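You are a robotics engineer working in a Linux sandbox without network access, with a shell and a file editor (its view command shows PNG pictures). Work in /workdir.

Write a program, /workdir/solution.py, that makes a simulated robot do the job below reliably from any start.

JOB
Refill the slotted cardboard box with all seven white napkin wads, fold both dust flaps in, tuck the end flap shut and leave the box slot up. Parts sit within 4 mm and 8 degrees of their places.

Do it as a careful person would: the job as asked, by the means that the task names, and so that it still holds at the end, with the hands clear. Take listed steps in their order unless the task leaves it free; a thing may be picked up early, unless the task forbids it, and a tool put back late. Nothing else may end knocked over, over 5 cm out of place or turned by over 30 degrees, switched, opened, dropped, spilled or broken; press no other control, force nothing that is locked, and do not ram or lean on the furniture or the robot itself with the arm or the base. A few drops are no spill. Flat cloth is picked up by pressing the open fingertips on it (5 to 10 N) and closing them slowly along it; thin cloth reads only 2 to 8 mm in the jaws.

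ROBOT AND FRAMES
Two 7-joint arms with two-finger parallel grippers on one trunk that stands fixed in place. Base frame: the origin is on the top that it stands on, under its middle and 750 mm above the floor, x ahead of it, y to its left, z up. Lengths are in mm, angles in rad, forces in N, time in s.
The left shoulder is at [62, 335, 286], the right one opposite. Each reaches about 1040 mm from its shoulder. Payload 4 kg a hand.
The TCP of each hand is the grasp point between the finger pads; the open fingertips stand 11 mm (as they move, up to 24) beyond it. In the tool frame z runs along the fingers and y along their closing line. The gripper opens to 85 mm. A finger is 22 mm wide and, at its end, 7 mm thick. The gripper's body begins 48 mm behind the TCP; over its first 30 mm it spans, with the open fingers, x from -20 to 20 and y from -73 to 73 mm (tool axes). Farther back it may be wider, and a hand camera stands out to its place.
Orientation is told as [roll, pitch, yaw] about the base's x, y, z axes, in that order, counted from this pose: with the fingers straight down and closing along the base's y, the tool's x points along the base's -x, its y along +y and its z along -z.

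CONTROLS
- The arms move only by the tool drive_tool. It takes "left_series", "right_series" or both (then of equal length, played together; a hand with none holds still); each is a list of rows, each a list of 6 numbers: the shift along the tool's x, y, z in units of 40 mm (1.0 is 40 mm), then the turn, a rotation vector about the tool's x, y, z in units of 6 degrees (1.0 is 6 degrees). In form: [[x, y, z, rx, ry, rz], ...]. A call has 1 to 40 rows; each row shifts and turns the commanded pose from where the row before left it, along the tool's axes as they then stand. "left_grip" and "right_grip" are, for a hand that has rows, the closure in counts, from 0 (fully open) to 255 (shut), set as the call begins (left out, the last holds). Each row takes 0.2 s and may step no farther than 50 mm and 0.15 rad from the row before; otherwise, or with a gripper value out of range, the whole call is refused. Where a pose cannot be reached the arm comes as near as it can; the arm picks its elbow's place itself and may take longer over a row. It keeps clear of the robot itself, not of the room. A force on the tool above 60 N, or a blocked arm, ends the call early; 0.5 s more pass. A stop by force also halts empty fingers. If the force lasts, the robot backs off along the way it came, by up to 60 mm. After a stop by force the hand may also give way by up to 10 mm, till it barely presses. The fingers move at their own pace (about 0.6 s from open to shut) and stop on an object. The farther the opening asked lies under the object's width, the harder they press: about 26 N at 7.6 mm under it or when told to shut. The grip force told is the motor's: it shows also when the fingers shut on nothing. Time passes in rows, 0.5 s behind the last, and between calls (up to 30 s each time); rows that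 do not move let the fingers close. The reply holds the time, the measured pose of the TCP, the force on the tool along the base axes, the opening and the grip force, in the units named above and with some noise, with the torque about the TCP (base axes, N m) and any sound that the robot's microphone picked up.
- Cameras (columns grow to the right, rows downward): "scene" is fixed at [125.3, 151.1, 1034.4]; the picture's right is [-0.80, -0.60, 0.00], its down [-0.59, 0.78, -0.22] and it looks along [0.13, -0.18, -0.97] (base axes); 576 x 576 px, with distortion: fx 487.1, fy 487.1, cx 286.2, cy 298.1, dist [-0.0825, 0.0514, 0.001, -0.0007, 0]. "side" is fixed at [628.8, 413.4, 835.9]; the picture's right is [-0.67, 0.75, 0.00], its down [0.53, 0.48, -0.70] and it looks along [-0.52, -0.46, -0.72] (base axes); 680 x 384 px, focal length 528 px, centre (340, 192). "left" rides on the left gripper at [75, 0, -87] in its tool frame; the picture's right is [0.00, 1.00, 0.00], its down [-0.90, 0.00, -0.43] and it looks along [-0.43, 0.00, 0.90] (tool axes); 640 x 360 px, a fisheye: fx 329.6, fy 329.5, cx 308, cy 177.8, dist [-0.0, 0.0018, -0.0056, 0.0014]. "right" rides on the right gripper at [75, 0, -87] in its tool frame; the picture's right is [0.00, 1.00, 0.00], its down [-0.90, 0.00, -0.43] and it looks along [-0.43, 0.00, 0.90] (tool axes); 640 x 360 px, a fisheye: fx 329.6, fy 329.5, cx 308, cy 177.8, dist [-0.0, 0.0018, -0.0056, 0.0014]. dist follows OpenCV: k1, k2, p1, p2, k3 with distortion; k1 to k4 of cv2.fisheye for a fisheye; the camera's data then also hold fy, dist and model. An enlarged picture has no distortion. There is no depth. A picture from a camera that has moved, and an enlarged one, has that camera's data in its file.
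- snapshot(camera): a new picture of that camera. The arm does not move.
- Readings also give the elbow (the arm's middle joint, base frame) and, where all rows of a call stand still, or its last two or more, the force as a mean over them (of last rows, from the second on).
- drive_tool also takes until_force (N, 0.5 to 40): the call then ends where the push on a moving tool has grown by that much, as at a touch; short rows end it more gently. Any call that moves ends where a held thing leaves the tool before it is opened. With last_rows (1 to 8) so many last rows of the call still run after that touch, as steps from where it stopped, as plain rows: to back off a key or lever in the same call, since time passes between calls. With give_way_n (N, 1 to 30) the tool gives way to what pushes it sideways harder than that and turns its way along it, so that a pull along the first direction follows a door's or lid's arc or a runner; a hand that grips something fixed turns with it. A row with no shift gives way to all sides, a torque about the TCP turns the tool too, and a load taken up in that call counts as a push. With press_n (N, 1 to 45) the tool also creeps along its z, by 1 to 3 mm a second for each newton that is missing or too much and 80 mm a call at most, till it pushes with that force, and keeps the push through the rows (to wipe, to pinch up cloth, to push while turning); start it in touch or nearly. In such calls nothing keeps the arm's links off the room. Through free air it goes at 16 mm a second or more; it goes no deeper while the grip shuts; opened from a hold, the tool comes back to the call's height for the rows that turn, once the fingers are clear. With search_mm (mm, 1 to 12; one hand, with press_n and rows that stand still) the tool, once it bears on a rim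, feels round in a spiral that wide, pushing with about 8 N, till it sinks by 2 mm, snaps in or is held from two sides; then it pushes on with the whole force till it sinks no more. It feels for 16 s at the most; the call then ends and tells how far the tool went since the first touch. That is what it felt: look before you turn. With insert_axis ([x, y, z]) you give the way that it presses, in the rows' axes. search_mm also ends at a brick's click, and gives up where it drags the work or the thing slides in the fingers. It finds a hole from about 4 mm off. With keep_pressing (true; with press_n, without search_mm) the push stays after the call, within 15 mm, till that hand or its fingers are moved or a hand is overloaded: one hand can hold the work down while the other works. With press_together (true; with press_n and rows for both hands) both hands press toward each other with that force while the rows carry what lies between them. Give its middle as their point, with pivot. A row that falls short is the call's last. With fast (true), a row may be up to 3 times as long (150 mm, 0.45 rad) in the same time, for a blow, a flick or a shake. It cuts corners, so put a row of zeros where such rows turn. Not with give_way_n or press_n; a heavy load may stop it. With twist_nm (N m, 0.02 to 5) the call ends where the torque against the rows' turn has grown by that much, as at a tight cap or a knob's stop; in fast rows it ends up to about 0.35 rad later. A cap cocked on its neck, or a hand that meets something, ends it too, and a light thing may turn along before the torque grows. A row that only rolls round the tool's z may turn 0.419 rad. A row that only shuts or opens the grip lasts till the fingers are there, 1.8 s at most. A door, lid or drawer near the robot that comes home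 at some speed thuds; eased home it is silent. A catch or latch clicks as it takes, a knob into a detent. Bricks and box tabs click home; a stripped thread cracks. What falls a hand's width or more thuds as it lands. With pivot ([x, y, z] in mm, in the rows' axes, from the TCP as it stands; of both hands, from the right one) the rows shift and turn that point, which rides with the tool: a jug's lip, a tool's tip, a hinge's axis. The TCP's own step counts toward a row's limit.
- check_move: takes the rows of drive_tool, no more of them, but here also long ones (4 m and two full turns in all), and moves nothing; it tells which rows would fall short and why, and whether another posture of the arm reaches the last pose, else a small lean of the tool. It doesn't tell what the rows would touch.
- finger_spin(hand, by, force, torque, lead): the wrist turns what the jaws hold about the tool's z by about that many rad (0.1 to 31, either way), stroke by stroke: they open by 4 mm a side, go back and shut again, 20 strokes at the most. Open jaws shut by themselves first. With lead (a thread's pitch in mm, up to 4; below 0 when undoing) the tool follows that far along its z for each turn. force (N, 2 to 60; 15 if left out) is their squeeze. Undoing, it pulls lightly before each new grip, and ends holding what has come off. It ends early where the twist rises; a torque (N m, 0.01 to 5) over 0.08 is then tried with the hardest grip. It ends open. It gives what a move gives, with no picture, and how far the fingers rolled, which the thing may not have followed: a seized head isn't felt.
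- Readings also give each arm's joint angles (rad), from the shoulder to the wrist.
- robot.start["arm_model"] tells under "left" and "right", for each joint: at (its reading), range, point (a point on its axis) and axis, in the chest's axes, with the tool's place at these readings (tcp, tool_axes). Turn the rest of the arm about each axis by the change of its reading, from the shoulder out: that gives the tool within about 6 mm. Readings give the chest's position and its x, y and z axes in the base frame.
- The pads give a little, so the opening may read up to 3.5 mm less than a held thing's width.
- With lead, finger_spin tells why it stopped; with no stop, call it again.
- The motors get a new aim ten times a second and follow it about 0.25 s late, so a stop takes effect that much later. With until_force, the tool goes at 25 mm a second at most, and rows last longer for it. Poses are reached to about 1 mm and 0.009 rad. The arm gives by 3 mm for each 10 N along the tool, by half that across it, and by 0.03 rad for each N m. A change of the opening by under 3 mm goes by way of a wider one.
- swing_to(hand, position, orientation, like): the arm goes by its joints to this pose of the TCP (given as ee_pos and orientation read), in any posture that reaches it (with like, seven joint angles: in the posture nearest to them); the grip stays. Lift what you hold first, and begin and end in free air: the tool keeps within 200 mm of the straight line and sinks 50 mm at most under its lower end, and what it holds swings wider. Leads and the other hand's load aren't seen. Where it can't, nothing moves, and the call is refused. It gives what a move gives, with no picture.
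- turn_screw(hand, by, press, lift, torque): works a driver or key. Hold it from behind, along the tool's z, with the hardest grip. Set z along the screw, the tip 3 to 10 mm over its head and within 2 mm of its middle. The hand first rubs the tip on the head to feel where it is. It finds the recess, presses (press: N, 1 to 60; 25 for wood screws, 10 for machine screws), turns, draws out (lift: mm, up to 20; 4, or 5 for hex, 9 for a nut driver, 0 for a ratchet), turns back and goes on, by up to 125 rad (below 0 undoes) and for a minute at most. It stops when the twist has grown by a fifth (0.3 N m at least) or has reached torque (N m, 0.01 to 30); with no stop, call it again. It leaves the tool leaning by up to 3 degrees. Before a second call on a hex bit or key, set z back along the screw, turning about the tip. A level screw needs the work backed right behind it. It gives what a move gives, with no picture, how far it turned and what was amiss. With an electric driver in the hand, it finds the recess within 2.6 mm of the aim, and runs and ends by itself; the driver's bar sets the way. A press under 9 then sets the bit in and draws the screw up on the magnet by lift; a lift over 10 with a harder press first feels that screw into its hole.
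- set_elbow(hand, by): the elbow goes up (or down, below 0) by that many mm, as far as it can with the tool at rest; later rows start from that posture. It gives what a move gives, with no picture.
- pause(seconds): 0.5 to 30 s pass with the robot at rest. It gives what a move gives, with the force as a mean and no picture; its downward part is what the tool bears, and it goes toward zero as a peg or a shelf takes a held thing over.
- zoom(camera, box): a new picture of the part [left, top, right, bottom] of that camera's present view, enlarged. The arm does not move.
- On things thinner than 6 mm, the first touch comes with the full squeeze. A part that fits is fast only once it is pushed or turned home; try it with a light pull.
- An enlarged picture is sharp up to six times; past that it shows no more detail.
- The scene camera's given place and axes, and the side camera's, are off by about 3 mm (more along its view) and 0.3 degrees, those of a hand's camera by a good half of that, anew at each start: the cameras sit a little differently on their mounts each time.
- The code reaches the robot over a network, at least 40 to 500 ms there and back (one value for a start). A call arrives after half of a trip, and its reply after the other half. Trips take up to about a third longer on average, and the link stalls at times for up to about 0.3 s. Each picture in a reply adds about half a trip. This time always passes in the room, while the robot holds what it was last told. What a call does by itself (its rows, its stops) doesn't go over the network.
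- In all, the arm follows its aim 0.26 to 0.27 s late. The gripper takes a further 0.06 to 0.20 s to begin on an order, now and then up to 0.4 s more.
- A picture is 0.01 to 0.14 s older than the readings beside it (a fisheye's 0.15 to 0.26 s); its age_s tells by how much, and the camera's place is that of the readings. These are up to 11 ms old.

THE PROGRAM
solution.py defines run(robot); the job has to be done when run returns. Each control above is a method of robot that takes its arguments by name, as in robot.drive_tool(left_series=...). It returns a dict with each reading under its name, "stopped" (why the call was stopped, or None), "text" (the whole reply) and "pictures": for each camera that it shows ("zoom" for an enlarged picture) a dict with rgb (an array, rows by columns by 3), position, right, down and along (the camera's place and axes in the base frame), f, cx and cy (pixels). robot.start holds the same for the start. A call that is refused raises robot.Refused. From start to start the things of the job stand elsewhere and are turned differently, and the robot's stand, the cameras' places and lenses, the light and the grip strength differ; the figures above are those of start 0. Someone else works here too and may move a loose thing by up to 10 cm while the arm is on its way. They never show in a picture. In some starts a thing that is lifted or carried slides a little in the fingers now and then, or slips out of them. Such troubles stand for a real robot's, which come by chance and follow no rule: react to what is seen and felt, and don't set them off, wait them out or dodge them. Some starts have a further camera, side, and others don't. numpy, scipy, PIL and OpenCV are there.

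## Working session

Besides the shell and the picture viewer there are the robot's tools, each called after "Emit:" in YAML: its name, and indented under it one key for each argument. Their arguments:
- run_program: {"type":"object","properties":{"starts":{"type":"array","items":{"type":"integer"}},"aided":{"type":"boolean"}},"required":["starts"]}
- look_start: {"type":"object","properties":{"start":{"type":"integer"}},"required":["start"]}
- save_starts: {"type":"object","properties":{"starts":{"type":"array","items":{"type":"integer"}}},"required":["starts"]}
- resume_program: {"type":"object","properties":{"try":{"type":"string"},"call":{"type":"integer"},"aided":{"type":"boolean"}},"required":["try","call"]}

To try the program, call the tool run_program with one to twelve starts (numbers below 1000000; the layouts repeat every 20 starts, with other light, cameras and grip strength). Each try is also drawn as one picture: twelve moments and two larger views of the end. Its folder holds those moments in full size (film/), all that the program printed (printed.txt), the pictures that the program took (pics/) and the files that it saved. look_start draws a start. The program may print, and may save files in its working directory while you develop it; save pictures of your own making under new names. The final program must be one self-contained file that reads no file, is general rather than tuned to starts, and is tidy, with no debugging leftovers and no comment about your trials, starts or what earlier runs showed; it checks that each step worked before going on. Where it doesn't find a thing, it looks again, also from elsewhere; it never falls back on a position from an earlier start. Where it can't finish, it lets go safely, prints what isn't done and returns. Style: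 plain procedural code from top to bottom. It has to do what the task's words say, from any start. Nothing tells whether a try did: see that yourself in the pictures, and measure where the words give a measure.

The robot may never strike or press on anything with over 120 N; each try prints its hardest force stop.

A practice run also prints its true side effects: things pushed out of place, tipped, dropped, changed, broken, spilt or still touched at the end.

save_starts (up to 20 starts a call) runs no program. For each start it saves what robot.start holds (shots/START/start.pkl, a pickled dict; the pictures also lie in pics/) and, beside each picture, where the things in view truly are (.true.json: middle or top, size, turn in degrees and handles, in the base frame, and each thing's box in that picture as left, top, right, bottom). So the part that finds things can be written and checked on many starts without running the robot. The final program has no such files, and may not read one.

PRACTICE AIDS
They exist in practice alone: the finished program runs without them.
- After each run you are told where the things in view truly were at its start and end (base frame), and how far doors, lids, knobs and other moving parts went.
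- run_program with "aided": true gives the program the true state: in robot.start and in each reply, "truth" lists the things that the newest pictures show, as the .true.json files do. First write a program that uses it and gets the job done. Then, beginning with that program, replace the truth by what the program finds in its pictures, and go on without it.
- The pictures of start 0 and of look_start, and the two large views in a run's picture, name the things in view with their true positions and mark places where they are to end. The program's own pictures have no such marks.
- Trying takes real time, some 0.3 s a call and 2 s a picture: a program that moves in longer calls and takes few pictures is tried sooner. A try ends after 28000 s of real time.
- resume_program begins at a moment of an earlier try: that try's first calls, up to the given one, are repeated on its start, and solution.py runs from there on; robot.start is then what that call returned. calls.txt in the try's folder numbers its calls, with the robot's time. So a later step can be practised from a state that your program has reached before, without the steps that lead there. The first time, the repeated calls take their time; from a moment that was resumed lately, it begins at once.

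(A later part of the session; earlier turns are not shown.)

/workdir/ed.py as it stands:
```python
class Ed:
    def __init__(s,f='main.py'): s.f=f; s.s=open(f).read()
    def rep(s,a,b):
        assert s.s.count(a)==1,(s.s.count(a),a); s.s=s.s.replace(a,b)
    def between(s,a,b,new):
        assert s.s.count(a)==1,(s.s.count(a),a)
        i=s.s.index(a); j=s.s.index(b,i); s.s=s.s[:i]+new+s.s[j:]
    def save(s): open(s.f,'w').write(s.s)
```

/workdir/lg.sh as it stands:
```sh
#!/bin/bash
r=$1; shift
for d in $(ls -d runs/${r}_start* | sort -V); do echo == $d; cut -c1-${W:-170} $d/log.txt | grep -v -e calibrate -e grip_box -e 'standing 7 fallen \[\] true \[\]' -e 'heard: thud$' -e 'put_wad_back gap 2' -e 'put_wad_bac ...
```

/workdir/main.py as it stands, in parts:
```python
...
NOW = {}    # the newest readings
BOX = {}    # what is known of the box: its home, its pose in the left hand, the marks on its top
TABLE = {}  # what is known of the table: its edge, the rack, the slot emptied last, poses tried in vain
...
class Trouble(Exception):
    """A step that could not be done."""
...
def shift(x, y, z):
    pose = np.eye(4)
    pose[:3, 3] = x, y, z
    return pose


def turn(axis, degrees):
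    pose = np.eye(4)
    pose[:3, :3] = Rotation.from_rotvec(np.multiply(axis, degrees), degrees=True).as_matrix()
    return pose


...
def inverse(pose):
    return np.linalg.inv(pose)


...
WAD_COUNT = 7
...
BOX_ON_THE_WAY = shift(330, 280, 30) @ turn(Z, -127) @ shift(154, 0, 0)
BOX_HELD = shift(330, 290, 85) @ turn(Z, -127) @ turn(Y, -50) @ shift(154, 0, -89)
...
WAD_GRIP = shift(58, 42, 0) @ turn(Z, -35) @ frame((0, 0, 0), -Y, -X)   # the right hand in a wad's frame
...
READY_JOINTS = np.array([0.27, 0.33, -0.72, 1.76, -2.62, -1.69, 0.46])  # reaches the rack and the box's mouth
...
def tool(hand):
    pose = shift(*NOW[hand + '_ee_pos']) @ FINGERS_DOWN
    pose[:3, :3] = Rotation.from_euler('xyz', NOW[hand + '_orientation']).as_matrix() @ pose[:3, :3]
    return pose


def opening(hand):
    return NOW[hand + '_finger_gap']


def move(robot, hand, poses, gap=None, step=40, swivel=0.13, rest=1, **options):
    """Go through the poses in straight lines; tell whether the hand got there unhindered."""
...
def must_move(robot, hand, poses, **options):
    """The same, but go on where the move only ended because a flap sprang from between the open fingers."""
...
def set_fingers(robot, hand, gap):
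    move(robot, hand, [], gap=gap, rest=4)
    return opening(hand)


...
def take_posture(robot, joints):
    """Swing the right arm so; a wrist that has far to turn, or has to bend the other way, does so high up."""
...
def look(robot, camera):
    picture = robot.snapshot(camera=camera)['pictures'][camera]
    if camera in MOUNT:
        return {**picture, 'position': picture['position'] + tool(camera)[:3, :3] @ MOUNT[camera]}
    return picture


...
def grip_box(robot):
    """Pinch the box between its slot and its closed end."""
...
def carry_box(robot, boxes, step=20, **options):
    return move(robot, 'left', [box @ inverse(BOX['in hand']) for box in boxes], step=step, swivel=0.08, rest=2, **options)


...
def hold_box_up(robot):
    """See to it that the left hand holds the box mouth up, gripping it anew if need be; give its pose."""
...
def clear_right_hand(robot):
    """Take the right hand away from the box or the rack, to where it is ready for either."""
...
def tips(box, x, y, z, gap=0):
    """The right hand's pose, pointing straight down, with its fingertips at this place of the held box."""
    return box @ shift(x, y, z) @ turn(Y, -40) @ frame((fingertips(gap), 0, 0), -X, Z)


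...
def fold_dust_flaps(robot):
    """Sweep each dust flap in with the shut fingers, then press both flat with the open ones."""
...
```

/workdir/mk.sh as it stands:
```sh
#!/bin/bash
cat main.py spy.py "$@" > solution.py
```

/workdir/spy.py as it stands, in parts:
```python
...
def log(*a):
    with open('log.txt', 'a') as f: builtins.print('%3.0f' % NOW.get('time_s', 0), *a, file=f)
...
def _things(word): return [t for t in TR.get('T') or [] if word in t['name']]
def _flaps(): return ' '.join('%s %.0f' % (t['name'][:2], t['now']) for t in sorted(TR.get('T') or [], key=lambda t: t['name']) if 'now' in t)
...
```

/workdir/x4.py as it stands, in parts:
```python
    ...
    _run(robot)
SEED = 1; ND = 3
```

View /workdir/v/a.png

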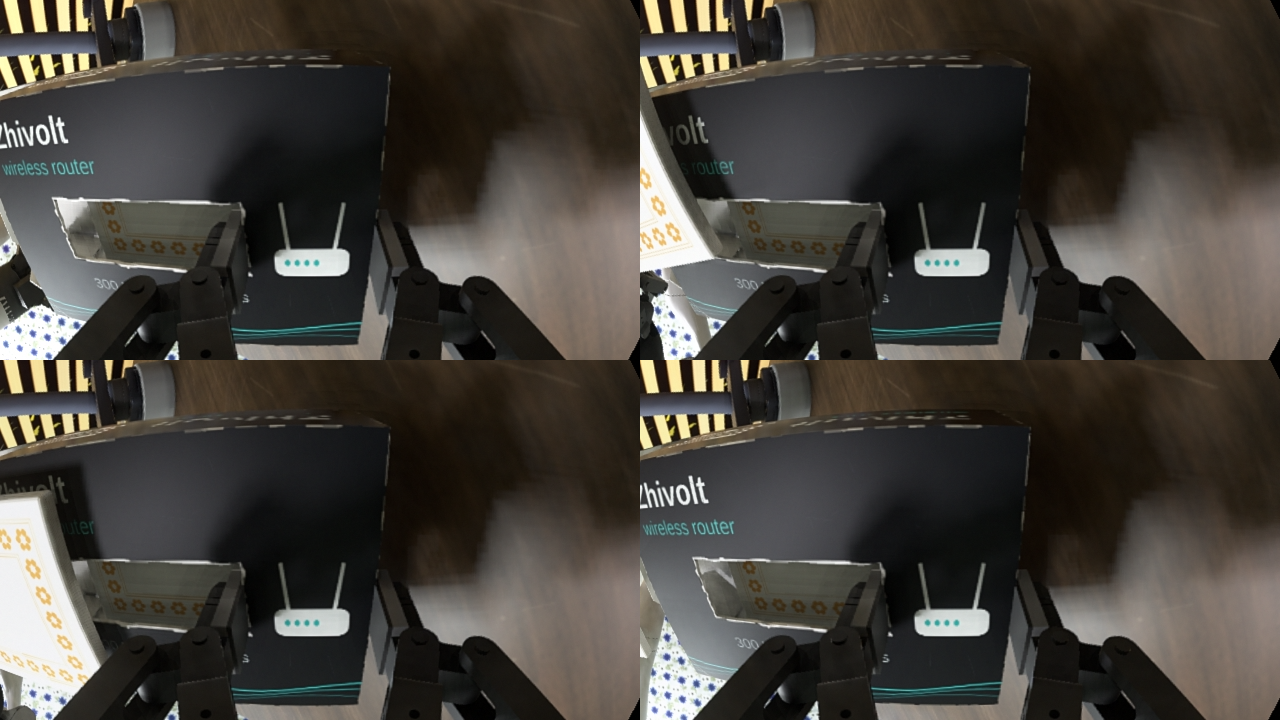

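```bash
cd /workdir && cat > /tmp/e1.py <<'EOF'
import sys; sys.path.insert(0,'/workdir')
from ed import Ed
e=Ed()
e.rep("contrast[:4].mean() > 0.15 and contrast[4] > 0.05 else None","contrast[:4].mean() > 0.15 and max(contrast[4:]) > 0.1 else None")
e.rep("""        if wad is None:
            del wads[0]
""","""        if wad is None:
            TABLE['tried in vain'].append(wads.pop(0) @ WAD_GRIP)
""")
e.rep("""    TABLE['tried in vain'] = []
    for attempt in range(9):
""","""    for attempt in range(12):
        if attempt % 6 == 0:
            TABLE['tried in vain'] = []
""")
e.rep("""    \"\"\"Pinch the box between its slot and its closed end.\"\"\"
""","""    \"\"\"Pinch the box between its slot and its closed end.\"\"\"
    BOX['shaken'] = 'home' in BOX
""")
e.rep("""            break
    raise Trouble('a wad caught on the mouth')
""","""            break
    BOX['shaken'] = True
    raise Trouble('a wad caught on the mouth')
""")
e.rep("""def fill_box(robot):
    hold_box_up(robot)
    wads, inside = [], 0
    for _ in range(WAD_COUNT + 4):
""","""def spread_dust_flaps(robot):
    \"\"\"Bend the dust flaps outward with the shut fingers; after a jolt they may narrow the mouth.\"\"\"
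    take_posture(robot, READY_JOINTS)
    box = hold_box_up(robot)
    must_move(robot, 'right', [tips(box, 110, 0, 130), tips(box, 30, 0, 75)], gap=0, step=30)
    for side in (1, -1):
        sweep = [tips(box, x, y * side, 58) for x, y in ((-2, 0), (0, 30), (17, 42), (26, 67))]
        move(robot, 'right', sweep, step=5, until_force=6)
        must_move(robot, 'right', [tips(box, 40, 0, 85)], step=10)
    clear_right_hand(robot)
    BOX['shaken'] = False


def fill_box(robot):
    hold_box_up(robot)
    wads, inside = [], 0
    for _ in range(WAD_COUNT + 4):
        if BOX['shaken']:
            spread_dust_flaps(robot)
""")
e.save()
EOF
python /tmp/e1.py; cat > x9.py <<'EOF'
def _box(): return [(*np.round(t['centre']).astype(int).tolist(), round(t['yaw']), round(t.get('tilt', -1))) for t in _things('slotted')]
def _drop(robot, way, f):
    i = int(f); D = inverse(way[i]) @ way[i + 1]; r = Rotation.from_matrix(D[:3, :3]).as_rotvec(degrees=True)
    carry_box(robot, way[1:i + 1] + [way[i] @ shift(*(f - i) * D[:3, 3]) @ turn(r, f - i)])
    set_fingers(robot, 'left', 75); move(robot, 'left', [tool('left') @ shift(0, 0, -25)]); set_fingers(robot, 'left', 0)
    look(robot, 'scene'); log('DROP %.2f' % f, _box(), np.array(NOW['left_joint angles']), opening('left'), _flaps())
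def experiment(robot):
    NOW.update(robot.start)
    box = grip_box(robot)
    _drop(robot, [box, box @ shift(-45, 60, 30), BOX_ON_THE_WAY, BOX_HELD], 2.6)
    hold_box_up(robot); log(BOX['shaken'])
    spread_dust_flaps(robot); look(robot, 'scene'); log('spread', _flaps())
    for k in range(2):
        robot.pause(seconds=30); look(robot, 'scene'); log(_flaps())
    fold_dust_flaps(robot); look(robot, 'scene'); log('folded', _flaps()); clear_right_hand(robot)
    spread_dust_flaps(robot); look(robot, 'scene'); log('spread', _flaps())
    for k in range(2):
        robot.pause(seconds=30); look(robot, 'scene'); log(_flaps())
EOF
./mk.sh x9.py
```

```text
(no output)
```

Emit:
run_program:
  starts: [49]
  aided: true

```text
start 49: the program ran to its end; ended at 319 s after 91 calls; force stops 0; side effects: napkin box is still touched; picture: runs/042_start49/film.png
truly, at the start (base frame, mm): slotted cardboard box middle [230.0, 30.0, 41.0], turned 88.0 degrees; white napkin wad middle [416.0, -321.0, 61.0], turned 66.0 degrees; white napkin wad middle [377.0, -304.0, 61.0], turned 66.0 degrees; white napkin wad middle [339.0, -287.0, 61.0], turned 66.0 degrees; white napkin wad middle [300.0, -270.0, 61.0], turned 66.0 degrees; white napkin wad middle [262.0, -253.0, 61.0], turned 66.0 degrees; white napkin wad middle [224.0, -236.0, 61.0], turned 66.0 degrees; white napkin wad middle [185.0, -219.0, 61.0], turned 66.0 degrees; wooden peg rack middle [300.0, -270.0, 28.0], turned 66.0 degrees; front dust flap middle [293.0, -78.0, 39.0], turned to 111.0 degrees (shut 0.0, open 120.0); tuck tab middle [224.0, -129.0, 46.0], turned to 45.0 degrees (shut 0.0, open 80.0); box end flap middle [225.0, -94.0, 20.0], turned to 61.4 degrees (shut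 0.0, open 90.0)
truly, at the end (base frame, mm): slotted cardboard box middle [282.0, 227.0, 105.0], turned 54.0 degrees; white napkin wad middle [416.0, -321.0, 61.0], turned 66.0 degrees; white napkin wad middle [377.0, -304.0, 61.0], turned 66.0 degrees; white napkin wad middle [339.0, -287.0, 61.0], turned 66.0 degrees; white napkin wad middle [300.0, -270.0, 61.0], turned 66.0 degrees; white napkin wad middle [262.0, -253.0, 61.0], turned 66.0 degrees; white napkin wad middle [224.0, -236.0, 61.0], turned 66.0 degrees; white napkin wad middle [185.0, -219.0, 61.0], turned 66.0 degrees; front dust flap middle [287.0, 136.0, 184.0], turned to 78.5 degrees (shut 0.0, open 120.0); rear dust flap middle [191.0, 207.0, 185.0], turned to 92.7 degrees (shut 0.0, open 120.0); box end flap middle [220.0, 142.0, 183.0], turned to 75.0 degrees (shut 0.0, open 90.0); tuck tab middle [213.0, 131.0, 224.0], turned to 44.9 degrees (shut 0.0, open 80.0); wooden peg rack middle [300.0, -270.0, 28.0], turned 66.0 degrees; marker pen middle [83.0, 603.0, 9.0], turned 70.0 degrees
truly, parts that move: front dust flap turns from 0 (shut) to 120 (open) degrees: 111 at the start, 4.4 to 122.1 on the way, 78.5 at the end; tuck tab turns from 0 (shut) to 80 (open) degrees: 45 at the start, 44.8 to 45 on the way, 44.9 at the end; box end flap turns from 0 (shut) to 90 (open) degrees: 61.4 at the start, 44.2 to 75 on the way, 75 at the end; rear dust flap turns from 0 (shut) to 120 (open) degrees: 111.1 at the start, 4.7 to 130.7 on the way, 92.7 at the end
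```

```bash
cd /workdir; ./lg.sh 042
```

```text
== runs/042_start49
 34 DROP 2.60 [(279, 216, 41, 53, 0)] [-1.   1.2 -1.5  2.   0.7  1.3  3.1] 0.0 bo 75 fr 86 re 83 tu 45
 60 True
112 spread bo 75 fr 82 re 96 tu 45
112 bo 75 fr 81 re 96 tu 45
112 bo 75 fr 80 re 96 tu 45
212 #73 end_flap_angle 46.0 bo 44 fr 16 re 16 tu 45
212 folded bo 44 fr 16 re 16 tu 45
257 spread bo 75 fr 82 re 95 tu 45
257 bo 75 fr 80 re 94 tu 45
257 bo 75 fr 79 re 93 tu 45
257 END bo 75 fr 79 re 93 tu 45
```

```bash
cd /workdir && sed -i 's/(17, 42), (26, 67))/(17, 42), (25, 69))/' main.py && sed -i 's/^SEED = 1; ND = 3/SEED = 2; ND = 3/' x4.py && ./mk.sh x4.py && grep -n "25, 69" solution.py
```

```text
962:        sweep = [tips(box, x, y * side, 58) for x, y in ((-2, 0), (0, 30), (17, 42), (25, 69))]
```

Emit:
run_program:
  starts: [43,51,52,53,54,55,56,57]
  aided: true

```text
start 43: the program ran to its end; ended at 897 s after 524 calls; force stops 0; side effects: wad on the floor; picture: runs/043_start43/film.png
truly, at the start (base frame, mm): slotted cardboard box middle [230.0, 80.0, 41.0], turned 88.0 degrees; white napkin wad middle [455.0, -184.0, 61.0], turned 87.0 degrees; white napkin wad middle [413.0, -181.0, 61.0], turned 87.0 degrees; white napkin wad middle [371.0, -179.0, 61.0], turned 87.0 degrees; white napkin wad middle [329.0, -177.0, 61.0], turned 87.0 degrees; white napkin wad middle [287.0, -175.0, 61.0], turned 87.0 degrees; white napkin wad middle [246.0, -173.0, 61.0], turned 87.0 degrees; white napkin wad middle [204.0, -170.0, 61.0], turned 87.0 degrees; front dust flap middle [293.0, -28.0, 39.0], turned to 111.0 degrees (shut 0.0, open 120.0); wooden peg rack middle [329.0, -177.0, 28.0], turned 87.0 degrees; tuck tab middle [224.0, -78.0,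 46.0], turned to 45.0 degrees (shut 0.0, open 80.0); box end flap middle [226.0, -44.0, 20.0], turned to 61.4 degrees (shut 0.0, open 90.0)
truly, at the end (base frame, mm): slotted cardboard box middle [230.0, 81.0, 41.0], turned 88.0 degrees; white napkin wad middle [222.0, 94.0, 6.0], turned -92.0 degrees; white napkin wad middle [222.0, 94.0, 15.0], turned -92.0 degrees; white napkin wad middle [239.0, 94.0, 23.0], turned -92.0 degrees; white napkin wad middle [553.0, 98.0, -746.0], turned 124.0 degrees; white napkin wad middle [238.0, 94.0, 32.0], turned -92.0 degrees; white napkin wad middle [238.0, 94.0, 48.0], turned -92.0 degrees; white napkin wad middle [238.0, 94.0, 40.0], turned -92.0 degrees; rear dust flap middle [162.0, -23.0, 39.0], turned to 101.8 degrees (shut 0.0, open 120.0); front dust flap middle [291.0, -27.0, 39.0], turned to 101.8 degrees (shut 0.0, open 120.0); box end flap middle [225.0, -46.0, 15.0], turned to 69.9 degrees (shut 0.0, open 90.0); wooden peg rack middle [340.0, -178.0, 28.0], turned 88.0 degrees; tuck tab middle [224.0, -83.0, 35.0], turned to 44.9 degrees (shut 0.0, open 80.0); artificial rose bunch middle [-107.0, 195.0, 129.0], turned 90.0 degrees; flower pot middle [-128.0, 172.0, 40.0], turned 102.0 degrees
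truly, parts that move: front dust flap turns from 0 (shut) to 120 (open) degrees: 111 at the start, 101.8 to 111 on the way, 101.8 at the end; tuck tab turns from 0 (shut) to 80 (open) degrees: 45 at the start, 44.9 to 45 on the way, 44.9 at the end; box end flap turns from 0 (shut) to 90 (open) degrees: 61.4 at the start, 61.4 to 69.9 on the way, 69.9 at the end; rear dust flap turns from 0 (shut) to 120 (open) degrees: 111.1 at the start, 101.8 to 111.1 on the way, 101.8 at the end
Stopped: no further wad could be taken. Not done: filling the box, folding the dust flaps, tucking the end flap, leaving the box slot up.

start 51: the program ran to its end; ended at 104 s after 67 calls; force stops 0; side effects: none; picture: runs/043_start51/film.png
truly, at the start (base frame, mm): slotted cardboard box middle [180.0, 81.0, 41.0], turned 88.0 degrees; white napkin wad middle [397.0, -166.0, 61.0], turned 87.0 degrees; white napkin wad middle [355.0, -164.0, 61.0], turned 87.0 degrees; white napkin wad middle [313.0, -161.0, 61.0], turned 87.0 degrees; white napkin wad middle [271.0, -159.0, 61.0], turned 87.0 degrees; white napkin wad middle [229.0, -156.0, 61.0], turned 87.0 degrees; white napkin wad middle [187.0, -154.0, 61.0], turned 87.0 degrees; white napkin wad middle [145.0, -153.0, 61.0], turned 87.0 degrees; front dust flap middle [244.0, -27.0, 39.0], turned to 111.5 degrees (shut 0.0, open 120.0)
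truly, at the end (base frame, mm): slotted cardboard box middle [180.0, 81.0, 41.0], turned 88.0 degrees; white napkin wad middle [397.0, -166.0, 61.0], turned 87.0 degrees; white napkin wad middle [355.0, -164.0, 61.0], turned 87.0 degrees; white napkin wad middle [313.0, -161.0, 61.0], turned 87.0 degrees; white napkin wad middle [271.0, -159.0, 61.0], turned 87.0 degrees; white napkin wad middle [229.0, -156.0, 61.0], turned 87.0 degrees; white napkin wad middle [187.0, -154.0, 61.0], turned 87.0 degrees; white napkin wad middle [145.0, -153.0, 61.0], turned 87.0 degrees; wooden peg rack middle [271.0, -159.0, 28.0], turned 87.0 degrees; tuck tab middle [174.0, -77.0, 47.0], turned to 42.2 degrees (shut 0.0, open 80.0); front dust flap middle [244.0, -27.0, 39.0], turned to 111.5 degrees (shut 0.0, open 120.0); box end flap middle [175.0, -44.0, 21.0], turned to 60.7 degrees (shut 0.0, open 90.0); rear dust flap middle [109.0, -22.0, 39.0], turned to 111.5 degrees (shut 0.0, open 120.0)
truly, parts that move: front dust flap turns from 0 (shut) to 120 (open) degrees: 111.5 at the start, 111.5 to 111.5 on the way, 111.5 at the end; box end flap turns from 0 (shut) to 90 (open) degrees: 60.7 at the start, 60.7 to 60.7 on the way, 60.7 at the end; tuck tab turns from 0 (shut) to 80 (open) degrees: 42.2 at the start, 42.2 to 42.2 on the way, 42.2 at the end; rear dust flap turns from 0 (shut) to 120 (open) degrees: 111.5 at the start, 111.5 to 111.5 on the way, 111.5 at the end
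Stopped: the box was not found. Not done: filling the box, folding the dust flaps, tucking the end flap, leaving the box slot up.

start 52: the program ran to its end; ended at 1032 s after 529 calls; force stops 0; side effects: none; picture: runs/043_start52/film.png
truly, at the start (base frame, mm): slotted cardboard box middle [230.0, 30.0, 41.0], turned 88.0 degrees; white napkin wad middle [444.0, -231.0, 61.0], turned 108.0 degrees; white napkin wad middle [404.0, -243.0, 61.0], turned 108.0 degrees; white napkin wad middle [364.0, -256.0, 61.0], turned 108.0 degrees; white napkin wad middle [324.0, -269.0, 61.0], turned 108.0 degrees; white napkin wad middle [284.0, -282.0, 61.0], turned 108.0 degrees; white napkin wad middle [244.0, -295.0, 61.0], turned 108.0 degrees; white napkin wad middle [204.0, -307.0, 61.0], turned 108.0 degrees; front dust flap middle [293.0, -78.0, 39.0], turned to 111.0 degrees (shut 0.0, open 120.0); tuck tab middle [224.0, -129.0, 46.0], turned to 45.0 degrees (shut 0.0, open 80.0); box end flap middle [225.0, -94.0, 20.0], turned to 61.4 degrees (shut 0.0, open 90.0); wooden peg rack middle [324.0, -269.0, 28.0], turned 108.0 degrees
truly, at the end (base frame, mm): slotted cardboard box middle [230.0, 31.0, 48.0], turned 88.0 degrees; white napkin wad middle [239.0, 47.0, 14.0], turned -92.0 degrees; white napkin wad middle [226.0, 46.0, 22.0], turned -92.0 degrees; white napkin wad middle [225.0, 44.0, 56.0], turned 88.0 degrees; white napkin wad middle [224.0, 46.0, 30.0], turned -92.0 degrees; white napkin wad middle [291.0, 127.0, 4.0], turned 85.0 degrees; white napkin wad middle [233.0, 45.0, 39.0], turned -92.0 degrees; white napkin wad middle [238.0, 44.0, 47.0], turned -92.0 degrees; front dust flap middle [291.0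, -77.0, 39.0], turned to 100.8 degrees (shut 0.0, open 120.0); rear dust flap middle [163.0, -72.0, 38.0], turned to 100.8 degrees (shut 0.0, open 120.0); box end flap middle [226.0, -93.0, 12.0], turned to 70.8 degrees (shut 0.0, open 90.0); wooden peg rack middle [320.0, -270.0, 28.0], turned 109.0 degrees; tuck tab middle [225.0, -133.0, 29.0], turned to 44.9 degrees (shut 0.0, open 80.0); artificial rose bunch middle [-106.0, 145.0, 129.0], turned 90.0 degrees; flower pot middle [-128.0, 122.0, 40.0], turned 102.0 degrees
truly, parts that move: front dust flap turns from 0 (shut) to 120 (open) degrees: 111 at the start, 100.8 to 111 on the way, 100.8 at the end; tuck tab turns from 0 (shut) to 80 (open) degrees: 45 at the start, 44.9 to 45 on the way, 44.9 at the end; box end flap turns from 0 (shut) to 90 (open) degrees: 61.4 at the start, 61.4 to 70.8 on the way, 70.8 at the end; rear dust flap turns from 0 (shut) to 120 (open) degrees: 111.1 at the start, 100.8 to 111.1 on the way, 100.8 at the end
Stopped: no further wad could be taken. Not done: filling the box, folding the dust flaps, tucking the end flap, leaving the box slot up.

start 53: the program ran to its end; ended at 999 s after 559 calls; force stops 0; side effects: none; picture: runs/043_start53/film.png
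truly, at the start (base frame, mm): slotted cardboard box middle [180.0, 80.0, 41.0], turned 88.0 degrees; white napkin wad middle [390.0, -168.0, 61.0], turned 88.0 degrees; white napkin wad middle [348.0, -167.0, 61.0], turned 88.0 degrees; white napkin wad middle [306.0, -166.0, 61.0], turned 88.0 degrees; white napkin wad middle [264.0, -164.0, 61.0], turned 88.0 degrees; white napkin wad middle [222.0, -163.0, 61.0], turned 88.0 degrees; white napkin wad middle [180.0, -162.0, 61.0], turned 88.0 degrees; white napkin wad middle [138.0, -160.0, 61.0], turned 88.0 degrees; front dust flap middle [243.0, -28.0, 39.0], turned to 111.0 degrees (shut 0.0, open 120.0); wooden peg rack middle [264.0, -164.0, 28.0], turned 88.0 degrees; tuck tab middle [174.0, -79.0, 46.0], turned to 45.0 degrees (shut 0.0, open 80.0); box end flap middle [175.0, -44.0, 20.0], turned to 61.4 degrees (shut 0.0, open 90.0); rear dust flap middle [109.0, -23.0, 39.0], turned to 111.1 degrees (shut 0.0, open 120.0)
truly, at the end (base frame, mm): slotted cardboard box middle [181.0, 82.0, 41.0], turned 88.0 degrees; white napkin wad middle [190.0, 95.0, 6.0], turned -92.0 degrees; white napkin wad middle [190.0, 95.0, 15.0], turned -92.0 degrees; white napkin wad middle [328.0, -289.0, 9.0], turned -109.0 degrees; white napkin wad middle [190.0, 95.0, 23.0], turned -92.0 degrees; white napkin wad middle [177.0, 95.0, 32.0], turned -92.0 degrees; white napkin wad middle [189.0, 95.0, 40.0], turned -92.0 degrees; white napkin wad middle [189.0, 95.0, 48.0], turned -92.0 degrees; rear dust flap middle [112.0, -21.0, 39.0], turned to 101.9 degrees (shut 0.0, open 120.0); front dust flap middle [241.0, -27.0, 39.0], turned to 101.9 degrees (shut 0.0, open 120.0); box end flap middle [176.0, -45.0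, 15.0], turned to 69.8 degrees (shut 0.0, open 90.0); tuck tab middle [175.0, -82.0, 35.0], turned to 44.9 degrees (shut 0.0, open 80.0); wooden peg rack middle [256.0, -149.0, 28.0], turned 91.0 degrees; artificial rose bunch middle [-156.0, 195.0, 129.0], turned 90.0 degrees; flower pot middle [-178.0, 172.0, 40.0], turned 102.0 degrees
truly, parts that move: front dust flap turns from 0 (shut) to 120 (open) degrees: 111 at the start, 101.9 to 111 on the way, 101.9 at the end; tuck tab turns from 0 (shut) to 80 (open) degrees: 45 at the start, 44.9 to 45 on the way, 44.9 at the end; box end flap turns from 0 (shut) to 90 (open) degrees: 61.4 at the start, 61.4 to 69.8 on the way, 69.8 at the end; rear dust flap turns from 0 (shut) to 120 (open) degrees: 111.1 at the start, 101.9 to 111.1 on the way, 101.9 at the end
Stopped: no further wad could be taken. Not done: filling the box, folding the dust flaps, tucking the end flap, leaving the box slot up.

start 54: the program ran to its end; ended at 787 s after 455 calls; force stops 0; side effects: wad on the floor; picture: runs/043_start54/film.png
truly, at the start (base frame, mm): slotted cardboard box middle [230.0, 30.0, 41.0], turned 88.0 degrees; white napkin wad middle [439.0, -238.0, 61.0], turned 101.0 degrees; white napkin wad middle [398.0, -246.0, 61.0], turned 101.0 degrees; white napkin wad middle [357.0, -254.0, 61.0], turned 101.0 degrees; white napkin wad middle [315.0, -261.0, 61.0], turned 101.0 degrees; white napkin wad middle [274.0, -269.0, 61.0], turned 101.0 degrees; white napkin wad middle [233.0, -277.0, 61.0], turned 101.0 degrees; white napkin wad middle [191.0, -285.0, 61.0], turned 101.0 degrees; front dust flap middle [293.0, -78.0, 39.0], turned to 111.0 degrees (shut 0.0, open 120.0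); wooden peg rack middle [315.0, -261.0, 28.0], turned 101.0 degrees; tuck tab middle [224.0, -129.0, 46.0], turned to 45.0 degrees (shut 0.0, open 80.0); box end flap middle [225.0, -94.0, 20.0], turned to 61.4 degrees (shut 0.0, open 90.0)
truly, at the end (base frame, mm): slotted cardboard box middle [232.0, 32.0, 46.0], turned 88.0 degrees; white napkin wad middle [228.0, 43.0, 11.0], turned -92.0 degrees; white napkin wad middle [241.0, 43.0, 19.0], turned -92.0 degrees; white napkin wad middle [225.0, 44.0, 28.0], turned -92.0 degrees; white napkin wad middle [222.0, -114.0, 8.0], turned 126.0 degrees; white napkin wad middle [614.0, 48.0, -746.0], turned 87.0 degrees; white napkin wad middle [241.0, 44.0, 36.0], turned -92.0 degrees; white napkin wad middle [240.0, 45.0, 45.0], turned -92.0 degrees; rear dust flap middle [164.0, -72.0, 51.0], turned to 102.7 degrees (shut 0.0, open 120.0); front dust flap middle [293.0, -76.0, 51.0], turned to 102.7 degrees (shut 0.0, open 120.0); box end flap middle [228.0, -96.0, 28.0], turned to 69.1 degrees (shut 0.0, open 90.0); tuck tab middle [227.0, -132.0, 51.0], turned to 44.9 degrees (shut 0.0, open 80.0); wooden peg rack middle [313.0, -261.0, 28.0], turned 102.0 degrees; artificial rose bunch middle [-106.0, 145.0, 129.0], turned 90.0 degrees; flower pot middle [-128.0, 122.0, 40.0], turned 102.0 degrees
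truly, parts that move: front dust flap turns from 0 (shut) to 120 (open) degrees: 111 at the start, 102.7 to 111 on the way, 102.7 at the end; tuck tab turns from 0 (shut) to 80 (open) degrees: 45 at the start, 44.9 to 45 on the way, 44.9 at the end; box end flap turns from 0 (shut) to 90 (open) degrees: 61.4 at the start, 61.4 to 69.1 on the way, 69.1 at the end; rear dust flap turns from 0 (shut) to 120 (open) degrees: 111.1 at the start, 102.7 to 111.1 on the way, 102.7 at the end
Stopped: no further wad could be taken. Not done: filling the box, folding the dust flaps, tucking the end flap, leaving the box slot up.

start 55: the program ran to its end; ended at 923 s after 456 calls; force stops 0; side effects: none; picture: runs/043_start55/film.png
truly, at the start (base frame, mm): slotted cardboard box middle [180.0, 80.0, 41.0], turned 88.0 degrees; white napkin wad middle [400.0, -298.0, 61.0], turned 70.0 degrees; white napkin wad middle [361.0, -283.0, 61.0], turned 70.0 degrees; white napkin wad middle [322.0, -269.0, 61.0], turned 70.0 degrees; white napkin wad middle [282.0, -254.0, 61.0], turned 70.0 degrees; white napkin wad middle [243.0, -240.0, 61.0], turned 70.0 degrees; white napkin wad middle [203.0, -225.0, 61.0], turned 70.0 degrees; white napkin wad middle [164.0, -211.0, 61.0], turned 70.0 degrees; front dust flap middle [243.0, -28.0, 39.0], turned to 111.0 degrees (shut 0.0, open 120.0); wooden peg rack middle [282.0, -254.0, 28.0], turned 70.0 degrees; tuck tab middle [174.0, -78.0, 46.0], turned to 45.0 degrees (shut 0.0, open 80.0)
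truly, at the end (base frame, mm): slotted cardboard box middle [179.0, 83.0, 41.0], turned 88.0 degrees; white napkin wad middle [184.0, 96.0, 6.0], turned -92.0 degrees; white napkin wad middle [186.0, 96.0, 57.0], turned 88.0 degrees; white napkin wad middle [179.0, 96.0, 15.0], turned -92.0 degrees; white napkin wad middle [174.0, 96.0, 23.0], turned -92.0 degrees; white napkin wad middle [186.0, 96.0, 31.0], turned -92.0 degrees; white napkin wad middle [187.0, 96.0, 40.0], turned -92.0 degrees; white napkin wad middle [177.0, 96.0, 48.0], turned -92.0 degrees; tuck tab middle [175.0, 1.0, 79.0], turned to 3.1 degrees (shut 0.0, open 80.0); box end flap middle [175.0, -7.0, 42.0], turned to -0.0 degrees (shut 0.0, open 90.0); front dust flap middle [219.0, -7.0, 39.0], turned to 1.5 degrees (shut 0.0, open 120.0); rear dust flap middle [132.0, -3.0, 39.0], turned to 1.5 degrees (shut 0.0, open 120.0); wooden peg rack middle [250.0, -261.0, 28.0], turned 80.0 degrees; artificial rose bunch middle [-157.0, 195.0, 129.0], turned 90.0 degrees; flower pot middle [-178.0, 172.0, 40.0], turned 102.0 degrees
truly, parts that move: front dust flap turns from 0 (shut) to 120 (open) degrees: 111 at the start, 0.2 to 128.6 on the way, 1.5 at the end; tuck tab turns from 0 (shut) to 80 (open) degrees: 45 at the start, -25.6 to 45 on the way, 3.1 at the end; box end flap turns from 0 (shut) to 90 (open) degrees: 61.4 at the start, -0 to 75 on the way, -0 at the end; rear dust flap turns from 0 (shut) to 120 (open) degrees: 111.1 at the start, 1.5 to 128.2 on the way, 1.5 at the end
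The box is filled, shut and lies slot up.

start 56: the program ran to its end; ended at 804 s after 437 calls; force stops 0; side effects: wad on the floor; wad on the floor; picture: runs/043_start56/film.png
truly, at the start (base frame, mm): slotted cardboard box middle [180.0, 80.0, 41.0], turned 88.0 degrees; white napkin wad middle [406.0, -270.0, 61.0], turned 75.0 degrees; white napkin wad middle [366.0, -259.0, 61.0], turned 75.0 degrees; white napkin wad middle [325.0, -248.0, 61.0], turned 75.0 degrees; white napkin wad middle [285.0, -237.0, 61.0], turned 75.0 degrees; white napkin wad middle [244.0, -226.0, 61.0], turned 75.0 degrees; white napkin wad middle [204.0, -215.0, 61.0], turned 75.0 degrees; white napkin wad middle [163.0, -204.0, 61.0], turned 75.0 degrees; wooden peg rack middle [285.0, -237.0, 28.0], turned 75.0 degrees; front dust flap middle [243.0, -28.0, 39.0], turned to 111.0 degrees (shut 0.0, open 120.0); tuck tab middle [174.0, -78.0, 46.0], turned to 45.0 degrees (shut 0.0, open 80.0)
truly, at the end (base frame, mm): slotted cardboard box middle [180.0, 80.0, 41.0], turned 88.0 degrees; white napkin wad middle [188.0, 93.0, 6.0], turned -92.0 degrees; white napkin wad middle [184.0, 93.0, 15.0], turned -92.0 degrees; white napkin wad middle [184.0, 93.0, 32.0], turned -92.0 degrees; white napkin wad middle [188.0, 93.0, 40.0], turned -92.0 degrees; white napkin wad middle [585.0, 32.0, -746.0], turned 82.0 degrees; rear dust flap middle [111.0, -24.0, 39.0], turned to 102.6 degrees (shut 0.0, open 120.0); front dust flap middle [240.0, -28.0, 39.0], turned to 102.6 degrees (shut 0.0, open 120.0); box end flap middle [175.0, -46.0, 15.0], turned to 69.2 degrees (shut 0.0, open 90.0); wooden peg rack middle [292.0, -238.0, 28.0],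 turned 76.0 degrees; tuck tab middle [173.0, -84.0, 36.0], turned to 44.9 degrees (shut 0.0, open 80.0); artificial rose bunch middle [-157.0, 195.0, 129.0], turned 90.0 degrees; flower pot middle [-178.0, 172.0, 40.0], turned 102.0 degrees
truly, parts that move: front dust flap turns from 0 (shut) to 120 (open) degrees: 111 at the start, 102.6 to 111 on the way, 102.6 at the end; tuck tab turns from 0 (shut) to 80 (open) degrees: 45 at the start, 44.9 to 45 on the way, 44.9 at the end; box end flap turns from 0 (shut) to 90 (open) degrees: 61.4 at the start, 61.4 to 69.2 on the way, 69.2 at the end; rear dust flap turns from 0 (shut) to 120 (open) degrees: 111.1 at the start, 102.6 to 111.1 on the way, 102.6 at the end
Stopped: no further wad could be taken. Not done: filling the box, folding the dust flaps, tucking the end flap, leaving the box slot up.

start 57: the program ran to its end; ended at 1084 s after 506 calls; force stops 0; side effects: none; picture: runs/043_start57/film.png
truly, at the start (base frame, mm): slotted cardboard box middle [180.0, 80.0, 41.0], turned 88.0 degrees; white napkin wad middle [405.0, -258.0, 61.0], turned 74.0 degrees; white napkin wad middle [365.0, -246.0, 61.0], turned 74.0 degrees; white napkin wad middle [324.0, -234.0, 61.0], turned 74.0 degrees; white napkin wad middle [284.0, -222.0, 61.0], turned 74.0 degrees; white napkin wad middle [244.0, -210.0, 61.0], turned 74.0 degrees; white napkin wad middle [203.0, -198.0, 61.0], turned 74.0 degrees; white napkin wad middle [163.0, -187.0, 61.0], turned 74.0 degrees; front dust flap middle [243.0, -28.0, 39.0], turned to 111.0 degrees (shut 0.0, open 120.0); tuck tab middle [174.0, -78.0, 46.0], turned to 45.0 degrees (shut 0.0, open 80.0)
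truly, at the end (base frame, mm): slotted cardboard box middle [181.0, 81.0, 41.0], turned 88.0 degrees; white napkin wad middle [174.0, 94.0, 6.0], turned -92.0 degrees; white napkin wad middle [189.0, 94.0, 57.0], turned -92.0 degrees; white napkin wad middle [189.0, 94.0, 15.0], turned -92.0 degrees; white napkin wad middle [186.0, 94.0, 23.0], turned -92.0 degrees; white napkin wad middle [191.0, 94.0, 31.0], turned -92.0 degrees; white napkin wad middle [190.0, 94.0, 40.0], turned -92.0 degrees; white napkin wad middle [190.0, 94.0, 48.0], turned 88.0 degrees; tuck tab middle [179.0, -1.0, 79.0], turned to 3.1 degrees (shut 0.0, open 80.0); box end flap middle [179.0, -9.0, 42.0], turned to -0.0 degrees (shut 0.0, open 90.0); front dust flap middle [222.0, -8.0, 39.0], turned to 1.5 degrees (shut 0.0, open 120.0); rear dust flap middle [135.0, -6.0, 39.0], turned to 1.5 degrees (shut 0.0, open 120.0); wooden peg rack middle [297.0, -229.0, 28.0], turned 76.0 degrees; artificial rose bunch middle [-157.0, 195.0, 129.0], turned 90.0 degrees; flower pot middle [-178.0, 172.0, 40.0], turned 102.0 degrees
truly, parts that move: front dust flap turns from 0 (shut) to 120 (open) degrees: 111 at the start, 1.5 to 111 on the way, 1.5 at the end; tuck tab turns from 0 (shut) to 80 (open) degrees: 45 at the start, -20.1 to 45 on the way, 3.1 at the end; box end flap turns from 0 (shut) to 90 (open) degrees: 61.4 at the start, -0 to 75.1 on the way, -0 at the end; rear dust flap turns from 0 (shut) to 120 (open) degrees: 111.1 at the start, 1.4 to 111.1 on the way, 1.5 at the end
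The box is filled, shut and lies slot up.
```

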